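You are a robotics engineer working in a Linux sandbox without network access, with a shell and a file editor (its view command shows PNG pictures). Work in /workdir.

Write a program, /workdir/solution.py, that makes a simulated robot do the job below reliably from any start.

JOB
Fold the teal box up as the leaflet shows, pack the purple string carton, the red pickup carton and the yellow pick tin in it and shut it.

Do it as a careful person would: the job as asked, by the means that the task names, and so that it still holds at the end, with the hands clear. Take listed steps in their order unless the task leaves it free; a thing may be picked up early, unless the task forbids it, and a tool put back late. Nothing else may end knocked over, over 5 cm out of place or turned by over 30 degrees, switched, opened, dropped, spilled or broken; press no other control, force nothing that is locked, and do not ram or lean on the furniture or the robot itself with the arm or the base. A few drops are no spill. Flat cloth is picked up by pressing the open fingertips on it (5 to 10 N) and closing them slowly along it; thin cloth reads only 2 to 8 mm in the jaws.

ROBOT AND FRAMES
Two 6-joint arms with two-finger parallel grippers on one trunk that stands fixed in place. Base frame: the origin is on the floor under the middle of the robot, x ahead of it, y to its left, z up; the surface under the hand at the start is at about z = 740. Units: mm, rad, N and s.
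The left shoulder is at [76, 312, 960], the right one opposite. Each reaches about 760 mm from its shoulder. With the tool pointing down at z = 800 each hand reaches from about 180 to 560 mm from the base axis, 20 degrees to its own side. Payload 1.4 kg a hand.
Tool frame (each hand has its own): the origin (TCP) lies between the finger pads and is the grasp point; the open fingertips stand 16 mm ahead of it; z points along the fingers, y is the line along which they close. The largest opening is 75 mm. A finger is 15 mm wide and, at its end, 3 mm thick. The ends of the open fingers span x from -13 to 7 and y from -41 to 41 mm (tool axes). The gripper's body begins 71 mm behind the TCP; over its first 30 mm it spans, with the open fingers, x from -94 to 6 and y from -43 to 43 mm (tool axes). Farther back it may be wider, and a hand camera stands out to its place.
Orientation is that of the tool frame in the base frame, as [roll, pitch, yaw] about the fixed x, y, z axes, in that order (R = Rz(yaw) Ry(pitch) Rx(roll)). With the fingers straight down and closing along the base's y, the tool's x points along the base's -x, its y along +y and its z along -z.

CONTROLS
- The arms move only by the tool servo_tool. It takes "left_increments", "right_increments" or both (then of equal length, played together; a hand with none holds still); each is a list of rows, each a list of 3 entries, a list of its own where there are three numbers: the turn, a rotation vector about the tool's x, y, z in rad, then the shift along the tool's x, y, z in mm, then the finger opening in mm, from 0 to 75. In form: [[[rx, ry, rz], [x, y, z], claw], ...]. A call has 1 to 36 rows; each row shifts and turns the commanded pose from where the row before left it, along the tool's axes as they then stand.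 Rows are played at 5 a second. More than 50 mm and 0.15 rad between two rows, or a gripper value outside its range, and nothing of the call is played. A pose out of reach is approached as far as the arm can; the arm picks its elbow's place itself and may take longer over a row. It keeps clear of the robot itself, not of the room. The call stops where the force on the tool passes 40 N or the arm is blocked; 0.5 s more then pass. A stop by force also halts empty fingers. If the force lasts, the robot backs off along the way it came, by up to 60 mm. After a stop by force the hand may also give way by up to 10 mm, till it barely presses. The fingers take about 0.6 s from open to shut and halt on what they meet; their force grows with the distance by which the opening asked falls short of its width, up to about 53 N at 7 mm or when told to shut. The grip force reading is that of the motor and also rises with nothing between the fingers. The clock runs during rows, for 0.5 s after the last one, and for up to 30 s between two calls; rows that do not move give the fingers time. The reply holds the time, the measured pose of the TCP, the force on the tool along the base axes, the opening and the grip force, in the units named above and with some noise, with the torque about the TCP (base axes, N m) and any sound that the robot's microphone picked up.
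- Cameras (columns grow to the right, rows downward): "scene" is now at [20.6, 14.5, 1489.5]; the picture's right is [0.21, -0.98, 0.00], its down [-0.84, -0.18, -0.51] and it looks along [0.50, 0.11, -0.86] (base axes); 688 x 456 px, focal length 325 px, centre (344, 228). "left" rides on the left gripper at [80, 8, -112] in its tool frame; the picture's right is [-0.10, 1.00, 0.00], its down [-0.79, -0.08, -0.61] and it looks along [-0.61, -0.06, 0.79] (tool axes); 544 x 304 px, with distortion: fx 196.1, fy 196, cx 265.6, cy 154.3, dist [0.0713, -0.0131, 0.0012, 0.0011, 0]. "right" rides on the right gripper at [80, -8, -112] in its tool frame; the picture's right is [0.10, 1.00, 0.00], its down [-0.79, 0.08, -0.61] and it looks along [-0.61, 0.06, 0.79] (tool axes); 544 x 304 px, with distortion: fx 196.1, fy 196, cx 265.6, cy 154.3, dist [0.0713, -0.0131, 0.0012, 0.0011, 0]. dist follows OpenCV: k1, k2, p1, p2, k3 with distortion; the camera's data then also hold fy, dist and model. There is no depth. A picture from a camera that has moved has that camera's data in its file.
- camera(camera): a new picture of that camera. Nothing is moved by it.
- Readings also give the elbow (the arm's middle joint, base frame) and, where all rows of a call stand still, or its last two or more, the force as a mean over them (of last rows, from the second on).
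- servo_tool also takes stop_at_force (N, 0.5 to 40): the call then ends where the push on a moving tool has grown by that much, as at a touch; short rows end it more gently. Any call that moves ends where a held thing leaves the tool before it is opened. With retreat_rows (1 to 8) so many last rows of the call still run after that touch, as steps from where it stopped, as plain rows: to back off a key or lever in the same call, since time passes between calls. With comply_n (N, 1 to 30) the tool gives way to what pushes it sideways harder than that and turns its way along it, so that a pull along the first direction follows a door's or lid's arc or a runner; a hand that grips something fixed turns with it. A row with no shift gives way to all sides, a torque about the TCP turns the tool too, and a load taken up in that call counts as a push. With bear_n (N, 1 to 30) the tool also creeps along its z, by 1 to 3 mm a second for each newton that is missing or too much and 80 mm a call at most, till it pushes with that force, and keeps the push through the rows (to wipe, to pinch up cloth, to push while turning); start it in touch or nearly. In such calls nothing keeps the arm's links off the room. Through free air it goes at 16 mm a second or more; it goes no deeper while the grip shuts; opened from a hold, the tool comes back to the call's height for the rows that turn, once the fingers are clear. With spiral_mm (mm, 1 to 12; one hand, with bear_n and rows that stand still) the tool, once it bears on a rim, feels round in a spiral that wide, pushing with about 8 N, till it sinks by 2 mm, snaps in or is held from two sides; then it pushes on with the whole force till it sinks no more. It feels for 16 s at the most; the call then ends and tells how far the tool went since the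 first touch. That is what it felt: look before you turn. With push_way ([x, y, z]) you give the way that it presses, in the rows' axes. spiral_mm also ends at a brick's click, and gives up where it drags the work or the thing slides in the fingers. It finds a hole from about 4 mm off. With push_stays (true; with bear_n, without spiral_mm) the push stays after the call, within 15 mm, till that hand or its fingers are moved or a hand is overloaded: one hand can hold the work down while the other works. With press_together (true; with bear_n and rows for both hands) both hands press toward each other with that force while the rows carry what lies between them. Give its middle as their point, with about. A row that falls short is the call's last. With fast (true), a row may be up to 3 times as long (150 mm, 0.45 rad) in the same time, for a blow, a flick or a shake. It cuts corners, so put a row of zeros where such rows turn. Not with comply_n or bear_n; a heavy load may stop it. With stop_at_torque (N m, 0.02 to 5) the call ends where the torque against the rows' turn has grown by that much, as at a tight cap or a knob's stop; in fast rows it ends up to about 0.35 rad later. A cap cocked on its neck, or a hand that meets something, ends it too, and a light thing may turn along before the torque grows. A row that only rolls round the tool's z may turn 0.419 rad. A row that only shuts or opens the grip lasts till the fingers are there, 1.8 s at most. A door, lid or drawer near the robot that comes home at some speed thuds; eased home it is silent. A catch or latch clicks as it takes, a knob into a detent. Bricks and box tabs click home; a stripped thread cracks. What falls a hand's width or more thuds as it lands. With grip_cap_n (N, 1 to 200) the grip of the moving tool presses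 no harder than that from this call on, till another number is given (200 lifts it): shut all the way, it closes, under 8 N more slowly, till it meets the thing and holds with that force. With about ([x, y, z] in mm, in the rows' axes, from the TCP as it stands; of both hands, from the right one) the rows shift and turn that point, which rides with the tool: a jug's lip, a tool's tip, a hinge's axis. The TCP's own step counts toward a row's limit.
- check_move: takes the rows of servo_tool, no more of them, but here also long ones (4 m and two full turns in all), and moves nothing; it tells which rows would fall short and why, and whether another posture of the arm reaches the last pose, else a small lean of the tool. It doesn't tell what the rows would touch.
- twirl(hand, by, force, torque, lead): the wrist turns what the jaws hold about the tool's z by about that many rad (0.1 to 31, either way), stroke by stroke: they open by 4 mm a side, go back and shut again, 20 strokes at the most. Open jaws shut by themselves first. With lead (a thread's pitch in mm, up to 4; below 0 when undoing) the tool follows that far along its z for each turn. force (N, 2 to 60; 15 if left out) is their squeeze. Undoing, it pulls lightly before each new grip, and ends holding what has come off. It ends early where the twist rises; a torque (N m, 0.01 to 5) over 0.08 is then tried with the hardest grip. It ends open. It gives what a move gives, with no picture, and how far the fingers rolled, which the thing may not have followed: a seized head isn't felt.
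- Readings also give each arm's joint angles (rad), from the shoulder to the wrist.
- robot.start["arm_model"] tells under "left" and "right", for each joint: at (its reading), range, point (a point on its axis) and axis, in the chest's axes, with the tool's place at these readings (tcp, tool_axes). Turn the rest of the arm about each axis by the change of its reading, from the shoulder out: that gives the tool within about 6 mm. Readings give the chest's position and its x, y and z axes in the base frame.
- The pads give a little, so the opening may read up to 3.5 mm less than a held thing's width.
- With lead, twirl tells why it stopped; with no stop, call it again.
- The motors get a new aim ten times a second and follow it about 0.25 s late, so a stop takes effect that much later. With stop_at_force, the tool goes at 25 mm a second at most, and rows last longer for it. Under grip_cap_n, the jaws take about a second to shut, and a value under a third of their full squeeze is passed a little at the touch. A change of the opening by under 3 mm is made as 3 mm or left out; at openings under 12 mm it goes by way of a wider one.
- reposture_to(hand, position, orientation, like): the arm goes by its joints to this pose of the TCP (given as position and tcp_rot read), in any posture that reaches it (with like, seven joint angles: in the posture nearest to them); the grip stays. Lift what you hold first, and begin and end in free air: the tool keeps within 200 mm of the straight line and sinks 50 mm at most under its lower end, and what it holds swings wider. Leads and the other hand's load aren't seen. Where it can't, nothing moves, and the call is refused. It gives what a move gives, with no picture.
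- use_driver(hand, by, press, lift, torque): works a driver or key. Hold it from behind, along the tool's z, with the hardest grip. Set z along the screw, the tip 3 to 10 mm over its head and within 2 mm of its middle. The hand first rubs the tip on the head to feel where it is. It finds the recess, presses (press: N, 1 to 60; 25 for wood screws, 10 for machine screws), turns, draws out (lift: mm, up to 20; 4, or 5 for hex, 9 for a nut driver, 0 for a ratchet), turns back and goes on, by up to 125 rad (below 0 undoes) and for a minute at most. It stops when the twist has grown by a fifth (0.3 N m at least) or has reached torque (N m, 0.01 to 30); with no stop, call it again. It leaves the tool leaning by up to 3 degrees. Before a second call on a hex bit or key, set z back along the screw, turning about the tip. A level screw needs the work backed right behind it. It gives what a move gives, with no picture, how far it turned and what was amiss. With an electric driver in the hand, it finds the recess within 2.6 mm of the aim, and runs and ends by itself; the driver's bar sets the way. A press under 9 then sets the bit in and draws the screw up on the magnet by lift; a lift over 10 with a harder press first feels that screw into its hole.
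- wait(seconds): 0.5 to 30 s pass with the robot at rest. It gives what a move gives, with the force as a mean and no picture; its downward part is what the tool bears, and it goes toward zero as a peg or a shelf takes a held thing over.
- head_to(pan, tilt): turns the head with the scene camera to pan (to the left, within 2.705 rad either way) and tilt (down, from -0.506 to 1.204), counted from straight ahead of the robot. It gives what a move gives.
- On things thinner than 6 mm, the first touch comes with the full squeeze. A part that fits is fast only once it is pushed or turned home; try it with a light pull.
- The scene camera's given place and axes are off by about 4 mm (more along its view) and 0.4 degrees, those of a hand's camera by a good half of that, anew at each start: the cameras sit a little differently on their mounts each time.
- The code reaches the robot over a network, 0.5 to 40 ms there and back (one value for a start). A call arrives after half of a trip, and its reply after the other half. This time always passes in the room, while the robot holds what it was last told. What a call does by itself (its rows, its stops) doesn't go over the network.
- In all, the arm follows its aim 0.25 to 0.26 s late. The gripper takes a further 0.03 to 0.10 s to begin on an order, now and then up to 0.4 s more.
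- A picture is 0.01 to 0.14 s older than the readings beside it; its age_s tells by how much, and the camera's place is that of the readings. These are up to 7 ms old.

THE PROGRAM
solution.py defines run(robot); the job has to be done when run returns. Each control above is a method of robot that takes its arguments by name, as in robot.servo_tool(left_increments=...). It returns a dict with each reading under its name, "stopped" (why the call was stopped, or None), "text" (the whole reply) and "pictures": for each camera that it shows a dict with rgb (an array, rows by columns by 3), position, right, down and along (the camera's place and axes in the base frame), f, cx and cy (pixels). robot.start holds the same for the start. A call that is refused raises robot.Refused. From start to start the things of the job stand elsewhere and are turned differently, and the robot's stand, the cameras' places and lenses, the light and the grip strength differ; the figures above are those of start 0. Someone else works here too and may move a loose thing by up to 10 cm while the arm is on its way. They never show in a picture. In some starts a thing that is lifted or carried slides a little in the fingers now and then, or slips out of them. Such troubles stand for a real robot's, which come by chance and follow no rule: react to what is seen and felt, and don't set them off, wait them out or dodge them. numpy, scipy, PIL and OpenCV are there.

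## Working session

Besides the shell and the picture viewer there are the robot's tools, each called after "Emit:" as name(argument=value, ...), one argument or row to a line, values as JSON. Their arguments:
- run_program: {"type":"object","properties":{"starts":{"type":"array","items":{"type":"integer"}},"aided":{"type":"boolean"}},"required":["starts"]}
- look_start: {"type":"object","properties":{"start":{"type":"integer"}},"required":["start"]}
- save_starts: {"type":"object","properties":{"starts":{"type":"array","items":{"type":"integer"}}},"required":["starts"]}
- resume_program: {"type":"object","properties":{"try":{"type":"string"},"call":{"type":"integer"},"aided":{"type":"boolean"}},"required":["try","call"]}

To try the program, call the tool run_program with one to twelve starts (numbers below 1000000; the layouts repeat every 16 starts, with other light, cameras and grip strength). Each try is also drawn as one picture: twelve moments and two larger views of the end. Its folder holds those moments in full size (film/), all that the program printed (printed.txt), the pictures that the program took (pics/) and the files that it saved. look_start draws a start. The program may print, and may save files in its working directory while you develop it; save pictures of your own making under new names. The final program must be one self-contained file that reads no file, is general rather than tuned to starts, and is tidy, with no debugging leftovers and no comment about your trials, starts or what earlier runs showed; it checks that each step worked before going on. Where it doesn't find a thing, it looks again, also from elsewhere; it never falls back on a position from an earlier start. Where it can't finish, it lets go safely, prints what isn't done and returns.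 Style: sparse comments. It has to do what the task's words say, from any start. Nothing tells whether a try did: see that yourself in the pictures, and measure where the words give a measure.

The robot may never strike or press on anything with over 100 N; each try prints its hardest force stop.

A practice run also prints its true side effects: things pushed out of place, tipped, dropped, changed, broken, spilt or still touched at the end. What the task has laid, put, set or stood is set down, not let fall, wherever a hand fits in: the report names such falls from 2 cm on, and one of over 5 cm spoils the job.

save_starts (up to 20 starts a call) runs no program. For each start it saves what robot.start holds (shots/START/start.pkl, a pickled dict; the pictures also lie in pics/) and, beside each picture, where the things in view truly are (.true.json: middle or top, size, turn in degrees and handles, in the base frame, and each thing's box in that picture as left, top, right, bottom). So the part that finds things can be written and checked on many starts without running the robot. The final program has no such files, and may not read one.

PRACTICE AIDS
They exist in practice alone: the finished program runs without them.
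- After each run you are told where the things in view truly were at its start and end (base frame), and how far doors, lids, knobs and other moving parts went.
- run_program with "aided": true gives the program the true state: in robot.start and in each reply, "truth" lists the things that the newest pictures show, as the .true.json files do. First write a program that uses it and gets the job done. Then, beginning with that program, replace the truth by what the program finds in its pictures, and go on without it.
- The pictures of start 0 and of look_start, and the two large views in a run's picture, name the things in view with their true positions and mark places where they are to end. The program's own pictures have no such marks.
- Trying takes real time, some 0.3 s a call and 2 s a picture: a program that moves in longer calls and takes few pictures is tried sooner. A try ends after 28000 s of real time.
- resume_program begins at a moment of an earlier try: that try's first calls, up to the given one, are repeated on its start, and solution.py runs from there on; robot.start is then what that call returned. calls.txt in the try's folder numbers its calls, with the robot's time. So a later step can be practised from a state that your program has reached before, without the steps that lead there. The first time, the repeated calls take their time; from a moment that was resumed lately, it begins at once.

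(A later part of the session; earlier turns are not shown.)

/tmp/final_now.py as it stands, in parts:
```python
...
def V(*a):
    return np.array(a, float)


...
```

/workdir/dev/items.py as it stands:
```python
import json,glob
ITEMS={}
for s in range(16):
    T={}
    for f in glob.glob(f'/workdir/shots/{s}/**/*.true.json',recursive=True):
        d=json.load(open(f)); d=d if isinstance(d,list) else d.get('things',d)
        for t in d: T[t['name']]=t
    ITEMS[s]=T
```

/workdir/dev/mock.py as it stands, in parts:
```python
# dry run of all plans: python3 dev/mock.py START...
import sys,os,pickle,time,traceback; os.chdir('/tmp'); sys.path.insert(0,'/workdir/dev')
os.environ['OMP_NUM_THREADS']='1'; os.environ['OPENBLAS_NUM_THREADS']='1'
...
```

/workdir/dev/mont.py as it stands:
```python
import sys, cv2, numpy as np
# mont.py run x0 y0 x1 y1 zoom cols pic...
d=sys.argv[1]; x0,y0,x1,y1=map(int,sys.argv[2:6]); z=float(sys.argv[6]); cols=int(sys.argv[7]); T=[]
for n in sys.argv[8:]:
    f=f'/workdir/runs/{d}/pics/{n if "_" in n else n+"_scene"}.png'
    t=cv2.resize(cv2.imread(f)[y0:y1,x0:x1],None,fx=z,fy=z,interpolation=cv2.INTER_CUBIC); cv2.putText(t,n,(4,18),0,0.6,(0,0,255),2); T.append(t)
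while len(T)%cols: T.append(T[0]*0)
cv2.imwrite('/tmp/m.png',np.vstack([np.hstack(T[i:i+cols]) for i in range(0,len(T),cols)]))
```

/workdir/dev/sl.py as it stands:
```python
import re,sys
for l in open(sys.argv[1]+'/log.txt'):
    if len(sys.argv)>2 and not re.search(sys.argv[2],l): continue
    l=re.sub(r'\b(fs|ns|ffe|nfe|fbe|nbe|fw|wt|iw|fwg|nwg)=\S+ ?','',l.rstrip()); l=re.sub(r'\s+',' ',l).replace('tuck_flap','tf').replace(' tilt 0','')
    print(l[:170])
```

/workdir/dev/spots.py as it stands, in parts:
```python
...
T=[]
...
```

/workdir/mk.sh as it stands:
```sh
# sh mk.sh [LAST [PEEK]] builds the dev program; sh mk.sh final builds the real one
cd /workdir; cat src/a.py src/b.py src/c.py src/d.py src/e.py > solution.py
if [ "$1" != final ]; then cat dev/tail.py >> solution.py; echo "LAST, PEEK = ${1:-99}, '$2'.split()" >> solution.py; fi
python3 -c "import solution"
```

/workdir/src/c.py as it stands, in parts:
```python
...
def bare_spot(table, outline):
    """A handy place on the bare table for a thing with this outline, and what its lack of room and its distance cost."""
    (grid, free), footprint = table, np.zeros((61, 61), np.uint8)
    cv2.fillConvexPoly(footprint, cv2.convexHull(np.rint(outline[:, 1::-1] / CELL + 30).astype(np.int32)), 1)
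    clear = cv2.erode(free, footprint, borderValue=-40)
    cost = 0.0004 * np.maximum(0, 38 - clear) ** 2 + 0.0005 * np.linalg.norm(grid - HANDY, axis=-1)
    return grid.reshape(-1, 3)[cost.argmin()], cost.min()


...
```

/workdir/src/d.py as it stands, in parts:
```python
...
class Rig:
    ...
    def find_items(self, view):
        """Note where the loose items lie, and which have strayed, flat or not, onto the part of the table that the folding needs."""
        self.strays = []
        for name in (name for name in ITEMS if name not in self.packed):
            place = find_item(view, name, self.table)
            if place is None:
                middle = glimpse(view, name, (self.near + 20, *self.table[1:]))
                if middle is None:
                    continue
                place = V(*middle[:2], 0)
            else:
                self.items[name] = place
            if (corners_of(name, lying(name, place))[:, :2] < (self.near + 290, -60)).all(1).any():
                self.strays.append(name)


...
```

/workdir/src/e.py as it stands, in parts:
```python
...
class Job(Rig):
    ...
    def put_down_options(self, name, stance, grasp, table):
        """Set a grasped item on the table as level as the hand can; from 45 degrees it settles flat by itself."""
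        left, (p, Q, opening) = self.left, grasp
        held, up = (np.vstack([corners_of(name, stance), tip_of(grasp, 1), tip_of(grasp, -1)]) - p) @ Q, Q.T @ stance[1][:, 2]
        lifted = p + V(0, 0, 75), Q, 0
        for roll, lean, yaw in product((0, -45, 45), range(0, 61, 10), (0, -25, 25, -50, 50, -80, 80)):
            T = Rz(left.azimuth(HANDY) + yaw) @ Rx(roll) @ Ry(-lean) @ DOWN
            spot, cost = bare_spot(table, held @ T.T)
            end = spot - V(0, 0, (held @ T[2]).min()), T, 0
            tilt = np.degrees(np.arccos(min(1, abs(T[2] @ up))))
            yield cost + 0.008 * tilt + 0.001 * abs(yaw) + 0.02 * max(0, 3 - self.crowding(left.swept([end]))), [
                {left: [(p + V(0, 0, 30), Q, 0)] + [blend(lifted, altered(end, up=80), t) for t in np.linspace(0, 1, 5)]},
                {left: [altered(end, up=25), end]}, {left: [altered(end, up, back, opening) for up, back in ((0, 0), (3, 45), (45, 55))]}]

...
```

Emit:
resume_program(
  try="089_start101",
  call=36,
  aided=true,
)

```text
start 101: the program ran to its end; ended at 202 s after 49 calls; force stops 0; side effects: none; picture: runs/097_start101/film.png
truly, at the start (base frame, mm): teal box middle [392.0, -227.0, 741.0], turned -180.0 degrees; purple string carton middle [423.0, 123.0, 750.0], turned -4.0 degrees; teal box inside top [392.0, -229.0, 743.0], turned -180.0 degrees; red pickup carton middle [362.0, 28.0, 753.0], turned 9.0 degrees; yellow pick tin middle [598.0, 86.0, 749.0], turned -66.0 degrees; teal box right front ear middle [264.0, -110.0, 741.0], turned to -0.0 degrees (shut 90.0, open 0.0); teal box right side middle [264.0, -227.0, 741.0], turned to 0.0 degrees (shut 90.0, open 0.0); teal box front wall middle [392.0, -109.0, 741.0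], turned to -0.0 degrees (shut 90.0, open 0.0); teal box wall top middle [392.0, -79.0, 741.0], turned to -0.0 degrees (shut 90.0, open 0.0); teal box inner wall middle [392.0, -49.0, 741.0], turned to -0.0 degrees (shut 90.0, open 0.0); teal box right back ear middle [264.0, -345.0, 741.0], turned to 0.0 degrees (shut 90.0, open 0.0); teal box back wall middle [392.0, -345.0, 741.0], turned to -0.0 degrees (shut 90.0, open 0.0); caddy middle [450.0, 290.0, 756.0], turned -90.0 degrees; teal box left front ear middle [520.0, -109.0, 741.0], turned to -0.0 degrees (shut 90.0, open 0.0); teal box left side middle [520.0, -227.0, 741.0], turned to 0.0 degrees (shut 90.0, open 0.0); teal box left back ear middle [520.0, -344.0, 741.0], turned to 0.0 degrees (shut 90.0, open 0.0)
truly, at the end (base frame, mm): teal box middle [373.0, -253.0, 742.0], turned 179.0 degrees; purple string carton middle [423.0, 123.0, 750.0], turned -4.0 degrees; teal box inside top [373.0, -255.0, 743.0], turned 179.0 degrees; red pickup carton middle [318.0, 47.0, 763.0], turned -51.0 degrees; yellow pick tin middle [598.0, 86.0, 749.0], turned -66.0 degrees; teal box right lid wing middle [250.0, -485.0, 741.0], turned to 0.0 degrees (shut 90.0, open 0.0); teal box lid middle [368.0, -484.0, 742.0], turned to 0.0 degrees (shut 90.0, open 0.0); teal box lid flap middle [365.0, -593.0, 742.0], turned to 0.0 degrees (shut 90.0, open 0.0); teal box right back ear middle [242.0, -368.0, 742.0], turned to 0.0 degrees (shut 90.0, open 0.0); teal box back wall middle [370.0, -371.0, 742.0], turned to -0.0 degrees (shut 90.0, open 0.0); teal box left lid wing middle [485.0, -490.0, 742.0], turned to 0.0 degrees (shut 90.0, open 0.0); teal box right side middle [245.0, -250.0, 742.0], turned to -0.0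 degrees (shut 90.0, open 0.0); teal box left back ear middle [498.0, -373.0, 742.0], turned to 0.0 degrees (shut 90.0, open 0.0); caddy middle [450.0, 290.0, 756.0], turned -90.0 degrees; teal box left side middle [501.0, -256.0, 742.0], turned to -0.0 degrees (shut 90.0, open 0.0)
truly, parts that move: teal box right front ear turns from 90 (shut) to 0 (open) degrees: -0 at the start, -0 to -0 on the way, 0 at the end; teal box right side turns from 90 (shut) to 0 (open) degrees: 0 at the start, 0 to 0 on the way, -0 at the end; teal box front wall turns from 90 (shut) to 0 (open) degrees: -0 at the start, -0 to -0 on the way, 0 at the end; teal box wall top turns from 90 (shut) to 0 (open) degrees: -0 at the start, -0.1 to -0 on the way, -0.1 at the end; teal box inner wall turns from 90 (shut) to 0 (open) degrees: -0 at the start, -0 to 0.1 on the way, 0.1 at the end; teal box right back ear turns from 90 (shut) to 0 (open) degrees: 0 at the start, 0 to 0 on the way, 0 at the end; teal box back wall turns from 90 (shut) to 0 (open) degrees: -0 at the start, -0 to -0 on the way, -0 at the end; teal box left front ear turns from 90 (shut) to 0 (open) degrees: -0 at the start, -0 to 0.1 on the way, 0.1 at the end
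```

```bash
cd /workdir; python3 dev/sl.py runs/097_start101 | cut -c1-170 | head -40; P=$(ls runs/097_start101/pics | grep scene.png | cut -c1-3 | tr '\n' ' '); echo $P; python3 dev/mont.py 097_start101 230 150 430 310 2 4 $P
```

```text
resume 3.084987383845964
STEP 2 lay the blank out | call 14 clock 72.3 real 0
 look #8 129s trust 0.89 [ 398. -252.5 -5.4] roll -0 | T[[ 396. -252. 742.] -6]
 look #9 129s trust 0.88 [ 398. -252.6 -5.4] roll -0 | T[[ 396. -252. 742.] -6]
 choose examine worth 0.17 room 0.19
 choose examine worth 0.14 room 0.20
 EXAMINE #12 red [ 15.4 211.1 21. ] yaw 5 tilt 81 pitch -1 T [ 13.3 210.7 25. ] yaw 4 tilt 80
 choose shift worth 0.16 room 0.20
 choose shift worth -0.21 room 0.20
 164 begin l [ 15.4 209.9 18.7] err [-0.1 -0.2 3.5] F [-0.8 0.5 0.4] w 45.6
 168 transfer l [ 16. 210.6 16.9] err [0.5 0.4 1.7] F [-5.7 5.6 1. ] w 25.9
 172 transfer l [-91.3 300.2 112.1] err [ 0.1 0.8 -3.9] F [-0. -0.7 -1. ] w 25.9
 174 transfer l [-91.7 299.8 34.1] err [-0.2 0.4 -1.9] F [-6.5 0.4 1.2] w 25.9
 176 transfer l [-91.2 299.9 34.1] err [ 0.3 0.6 -1.9] F [-0.3 -0.9 0.4] w 35.8
 178 transfer l [-78.8 334.1 115.6] err [-2.2 -1.1 -4.4] F [ 0.6 -0.9 -1.5] w 35.8
 look #13 181s trust 0.91 [ 398. -252.7 -5.4] roll -0 | T[[ 396. -252. 742.] -6]
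 choose plan_nudge worth 0.20 room 0.20
 nudge [ 398. -252.7 -5.4] -> [ 376.4 -251.7 -0.4] goal [ 376.2 -252.7 -0. ]
 191 begin r [167. 114.2 14.4] err [1.9 2.2 2.5] F [-0.2 -1.3 1.3] w 0.0
 193 lay_out r [163.6 112.2 2.7] err [ 5.9 1.7 13.9] F [-6.4 -3.3 4.5] w 0.0
 195 lay_out r [138.2 124.3 3.3] err [20.8 2. 12.9] F [4.8 0.9 1.9] w 0.0
 196 lay_out r [126.1 125.5 3.2] err [21.5 3.3 12.8] F [3.9 0.7 1.5] w 0.0
 197 lay_out r [125. 125.3 3.3] err [22.2 4.2 12.9] F [3.8 0.2 1.2] w 0.0
 198 lay_out r [157.7 112.1 51.3] err [ 0.7 -0.8 -2. ] F [10.9 4.6 -2.2] w 0.0
 look #14 202s trust 0.89 [ 375.4 -254.1 -1. ] roll -0 | T[[ 373. -253. 742.] -1]
END 3 | call 63 clock 202.0 T[[ 373. -253. 742.] -1]
049 077 078 080 101 112
```

View /tmp/m.png

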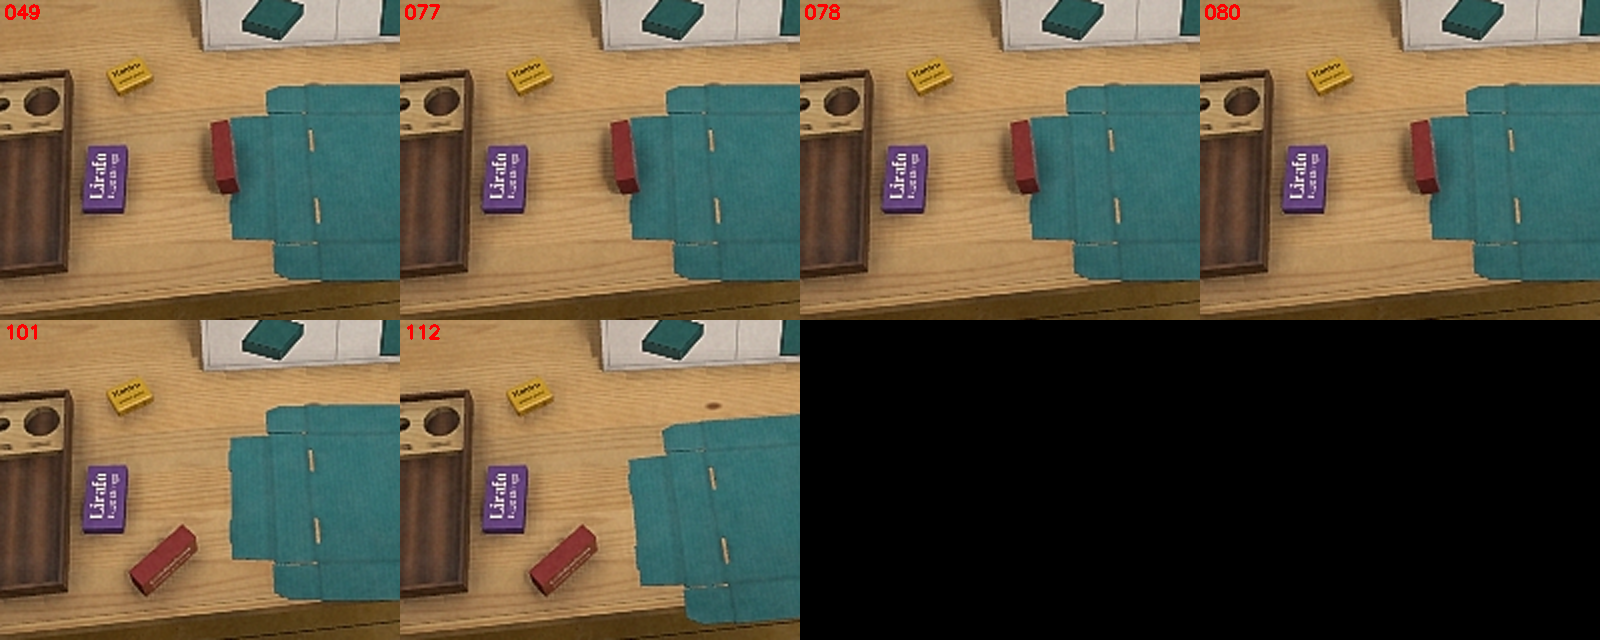

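```bash
cd /workdir && python3 - <<'E'
import sys; sys.path.insert(0,'/workdir/dev'); from sub import *
sub('c','cost = 0.0004 * np.maximum(0, 38 - clear) ** 2 + 0.0005','cost = 0.008 * np.maximum(0, 35 - clear) + 0.0005')
sub('e','''            end = spot - V(0, 0, (held @ T[2]).min()), T, 0
            tilt = np.degrees(np.arccos(min(1, abs(T[2] @ up))))
            yield cost + 0.008 * tilt + 0.001 * abs(yaw) +''','''            heights = held @ T[2]
            end = spot - V(0, 0, heights.min()), T, 0
            cost += 0.008 * np.degrees(np.arccos(min(1, abs(T[2] @ up)))) + 0.01 * np.ptp(heights)
            yield cost + 0.001 * abs(yaw) +''')
sub('d','''                place = V(*middle[:2], 0)
''','''                place = V(*middle[:2], 0)
                self.items.setdefault(name, place)
''')
E
grep -n -A16 "def put_down_options" src/e.py; sh mk.sh final; python3 dev/spots.py 096_start116:048:red 096_start116:345:pur 096_start116:345:red 089_start101:093:red 096_start106:376:pur 096_start107:023:pur 096_start115:023:red 096_start114:023:pur; sh mk.sh 3 "state=101"
```

```text
887:    def put_down_options(self, name, stance, grasp, table):
888-        """Set a grasped item on the table as level as the hand can; from 45 degrees it settles flat by itself."""
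889-        left, (p, Q, opening) = self.left, grasp
890-        held, up = (np.vstack([corners_of(name, stance), tip_of(grasp, 1), tip_of(grasp, -1)]) - p) @ Q, Q.T @ stance[1][:, 2]
891-        lifted = p + V(0, 0, 75), Q, 0
892-        for roll, lean, yaw in product((0, -45, 45), range(0, 61, 10), (0, -25, 25, -50, 50, -80, 80)):
893-            T = Rz(left.azimuth(HANDY) + yaw) @ Rx(roll) @ Ry(-lean) @ DOWN
894-            spot, cost = bare_spot(table, held @ T.T)
895-            heights = held @ T[2]
896-            end = spot - V(0, 0, heights.min()), T, 0
897-            cost += 0.008 * np.degrees(np.arccos(min(1, abs(T[2] @ up)))) + 0.01 * np.ptp(heights)
898-            yield cost + 0.001 * abs(yaw) + 0.02 * max(0, 3 - self.crowding(left.swept([end]))), [
899-                {left: [(p + V(0, 0, 30), Q, 0)] + [blend(lifted, altered(end, up=80), t) for t in np.linspace(0, 1, 5)]},
900-                {left: [altered(end, up=25), end]}, {left: [altered(end, up, back, opening) for up, back in ((0, 0), (3, 45), (45, 55))]}]
901-
902-    def drag_options(self, name, stance):
903-        """Press a fingertip on the item and draw it to where it has more room."""
096_start116:048:red [] grasp 0.20 put -0.13 room 0.20 [388. 108. 177.] item gap 31 handy False 0.4s
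096_start116:345:pur [] grasp -0.01 put -0.53 room 0.08 [355.  44. 177.] item gap 2 handy False 0.5s
096_start116:345:red [] grasp 0.20 put -0.28 room 0.20 [371.  48. 152.] item gap 18 handy True 0.4s
089_start101:093:red ['red pickup carton'] grasp 0.20 put -0.11 room 0.20 [374.  32. 152.] item gap 34 handy False 0.5s
096_start106:376:pur ['purple string carton'] grasp 0.16 put -0.00 room 0.20 [438.  99. -28.] item gap 39 handy True 0.4s
096_start107:023:pur [] grasp 0.20 put -0.20 room 0.19 [419. 120. -28.] item gap 21 handy False 0.4s
096_start115:023:red [] grasp 0.20 put -0.20 room 0.20 [341. 110. 127.] item gap 21 handy False 0.4s
096_start114:023:pur [] grasp 0.17 put -0.10 room 0.20 [312. 100. 102.] item gap 34 handy False 0.5s
```

Emit:
resume_program(
  try="089_start101",
  call=36,
  aided=true,
)

```text
start 101: the program ran to its end; ended at 201 s after 49 calls; force stops 0; side effects: none; picture: runs/098_start101/film.png
truly, at the start (base frame, mm): teal box middle [392.0, -227.0, 741.0], turned -180.0 degrees; purple string carton middle [423.0, 123.0, 750.0], turned -4.0 degrees; teal box inside top [392.0, -229.0, 743.0], turned -180.0 degrees; red pickup carton middle [362.0, 28.0, 753.0], turned 9.0 degrees; yellow pick tin middle [598.0, 86.0, 749.0], turned -66.0 degrees; teal box right front ear middle [264.0, -110.0, 741.0], turned to -0.0 degrees (shut 90.0, open 0.0); teal box right side middle [264.0, -227.0, 741.0], turned to 0.0 degrees (shut 90.0, open 0.0); teal box front wall middle [392.0, -109.0, 741.0], turned to -0.0 degrees (shut 90.0, open 0.0); teal box wall top middle [392.0, -79.0, 741.0], turned to -0.0 degrees (shut 90.0, open 0.0); teal box inner wall middle [392.0, -49.0, 741.0], turned to -0.0 degrees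 (shut 90.0, open 0.0); teal box right back ear middle [264.0, -345.0, 741.0], turned to 0.0 degrees (shut 90.0, open 0.0); teal box back wall middle [392.0, -345.0, 741.0], turned to -0.0 degrees (shut 90.0, open 0.0); caddy middle [450.0, 290.0, 756.0], turned -90.0 degrees; teal box left front ear middle [520.0, -109.0, 741.0], turned to -0.0 degrees (shut 90.0, open 0.0); teal box left side middle [520.0, -227.0, 741.0], turned to 0.0 degrees (shut 90.0, open 0.0); teal box left back ear middle [520.0, -344.0, 741.0], turned to 0.0 degrees (shut 90.0, open 0.0)
truly, at the end (base frame, mm): teal box middle [372.0, -254.0, 742.0], turned 179.0 degrees; purple string carton middle [423.0, 123.0, 750.0], turned -4.0 degrees; teal box inside top [372.0, -255.0, 743.0], turned 179.0 degrees; red pickup carton middle [350.0, 64.0, 753.0], turned -1.0 degrees; yellow pick tin middle [598.0, 86.0, 749.0], turned -66.0 degrees; teal box right lid wing middle [249.0, -486.0, 742.0], turned to 0.0 degrees (shut 90.0, open 0.0); teal box lid middle [367.0, -485.0, 742.0], turned to 0.0 degrees (shut 90.0, open 0.0); teal box lid flap middle [364.0, -593.0, 742.0], turned to 0.0 degrees (shut 90.0, open 0.0); teal box right back ear middle [241.0, -368.0, 742.0], turned to 0.0 degrees (shut 90.0, open 0.0); teal box back wall middle [369.0, -372.0, 742.0], turned to -0.0 degrees (shut 90.0, open 0.0); teal box left lid wing middle [484.0, -491.0, 742.0], turned to 0.0 degrees (shut 90.0, open 0.0); teal box right side middle [244.0, -251.0, 741.0], turned to -0.0 degrees (shut 90.0, open 0.0); teal box left back ear middle [497.0, -374.0, 742.0], turned to 0.0 degrees (shut 90.0, open 0.0); caddy middle [450.0, 290.0, 756.0], turned -90.0 degrees; teal box left side middle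 [500.0, -257.0, 742.0], turned to -0.0 degrees (shut 90.0, open 0.0)
truly, parts that move: teal box right front ear turns from 90 (shut) to 0 (open) degrees: -0 at the start, -0 to -0 on the way, 0 at the end; teal box right side turns from 90 (shut) to 0 (open) degrees: 0 at the start, 0 to 0 on the way, -0 at the end; teal box front wall turns from 90 (shut) to 0 (open) degrees: -0 at the start, -0 to -0 on the way, 0 at the end; teal box wall top turns from 90 (shut) to 0 (open) degrees: -0 at the start, -0.1 to -0 on the way, -0.1 at the end; teal box inner wall turns from 90 (shut) to 0 (open) degrees: -0 at the start, -0 to 0.1 on the way, 0 at the end; teal box right back ear turns from 90 (shut) to 0 (open) degrees: 0 at the start, 0 to 0 on the way, 0 at the end; teal box back wall turns from 90 (shut) to 0 (open) degrees: -0 at the start, -0 to -0 on the way, -0 at the end; teal box left front ear turns from 90 (shut) to 0 (open) degrees: -0 at the start, -0 to 0.2 on the way, 0.2 at the end
```

```bash
cd /workdir && sh mk.sh final && (python3 -m pyflakes solution.py 2>&1 | head); sed -n 1,30p solution.py; grep -n "#" solution.py | grep -v -- "-----" | cut -c1-170; python3 - <<'E'
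import re,ast
s=open('/workdir/solution.py').read()
t=ast.parse(s)
names=[n.name for n in ast.walk(t) if isinstance(n,(ast.FunctionDef,ast.ClassDef))]+[x.id for n in t.body if isinstance(n,ast.Assign) for tg in n.targets for x in ast.walk(tg) if isinstance(x,ast.Name)]+[a.asname or a.name for n in t.body if isinstance(n,(ast.Import,ast.ImportFrom)) for a in n.names]
print('used once:',[n for n in set(names) if len(re.findall(r'\b'+n+r'\b',s))<2], 'open(' in s, max(map(len,s.split('\n'))))
E
(python3 dev/mock.py 4 | grep "FAIL\|^25" | cut -c1-200 & python3 dev/mock.py 3 | grep "FAIL\|^25" | cut -c1-200; wait); cp solution.py /tmp/solution_099.py; rm -rf /tmp/src_099; cp -r src /tmp/src_099
```

```text
python3.13: No module named pyflakes
import re
from functools import partial
from itertools import product

import cv2
import numpy as np
from scipy.ndimage import distance_transform_edt, map_coordinates, maximum_filter, median_filter, minimum_filter, uniform_filter, uniform_filter1d
from scipy.optimize import least_squares, nnls
from scipy.spatial.distance import cdist
from scipy.spatial.transform import Rotation

TABLE = 740.0
TIP = 16.0
OPEN = 75.0


def V(*a):
    return np.array(a, float)


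def rot(v):
    return cv2.Rodrigues(np.array(v, float))[0]


def unrot(R):
    return Rotation.from_matrix(R).as_rotvec()


def Rx(deg):
    return rot([np.radians(deg), 0, 0])
107:    # joint offsets (deg), shoulder turn (deg) and shift, camera shift and turn (deg), sag of the joints (deg)
246:# On the flat blank x runs to the far side and y to the front wall.
247:# panel: parent, a point of its crease, the way it runs from there
272:# Once creased, the front wall either stays rolled in or springs open.
275:# least, likeliest and greatest angles
636:# A place is (x, y, heading) of an item that lies flat; a stance is (middle, rotation) of one that may not.
638:# length, width, height, radius of the corners; slot in the box
765:# A move is {arm: poses}, played together; a plan is a list of moves; an option is (cost, plan).
768:# Card that gives way in the jaws stops a call, and so may a fingertip that slides down onto the base. Both arms then lose their aims.
916:            # A row that fell short has left the aim unknown; this move sets it anew.
1047:# The flat blank turns about the centre of its friction as it slides.
1049:# Place and direction of pushes at its edge, and of a drag on that centre.
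1455:        # At the far ears the sloping edge of the finger faces the side wall, so it has to keep off the crease.
1702:                # The more the fingers lean, the farther they have to stay from the near side.
1914:        # A lid that has been down before is pushed near its crease, or its wings land on the ears.
used once: ['run'] False 167
25 shut the lid | 672s cpu 1 | [ 425. -115.   -3.] spot [ 425. -115.   -3.] 0.4s; arrange w0.20 r0.20
23 pack the red pickup ca | 707s cpu 3 | [ 375. -165.  -15.] lay_ready w0.06 r0.06; FAIL examine; shift w0.20 r0.20; shift w-0.06 r0.20; lay_ready w0.06 r0.06; FAIL examine; shift w0.20 r0.20; shift w
25 shut the lid | 787s cpu 1 | [ 425. -115.   -3.] spot [ 425. -115.   -3.] 0.3s; arrange w0.20 r0.20
```

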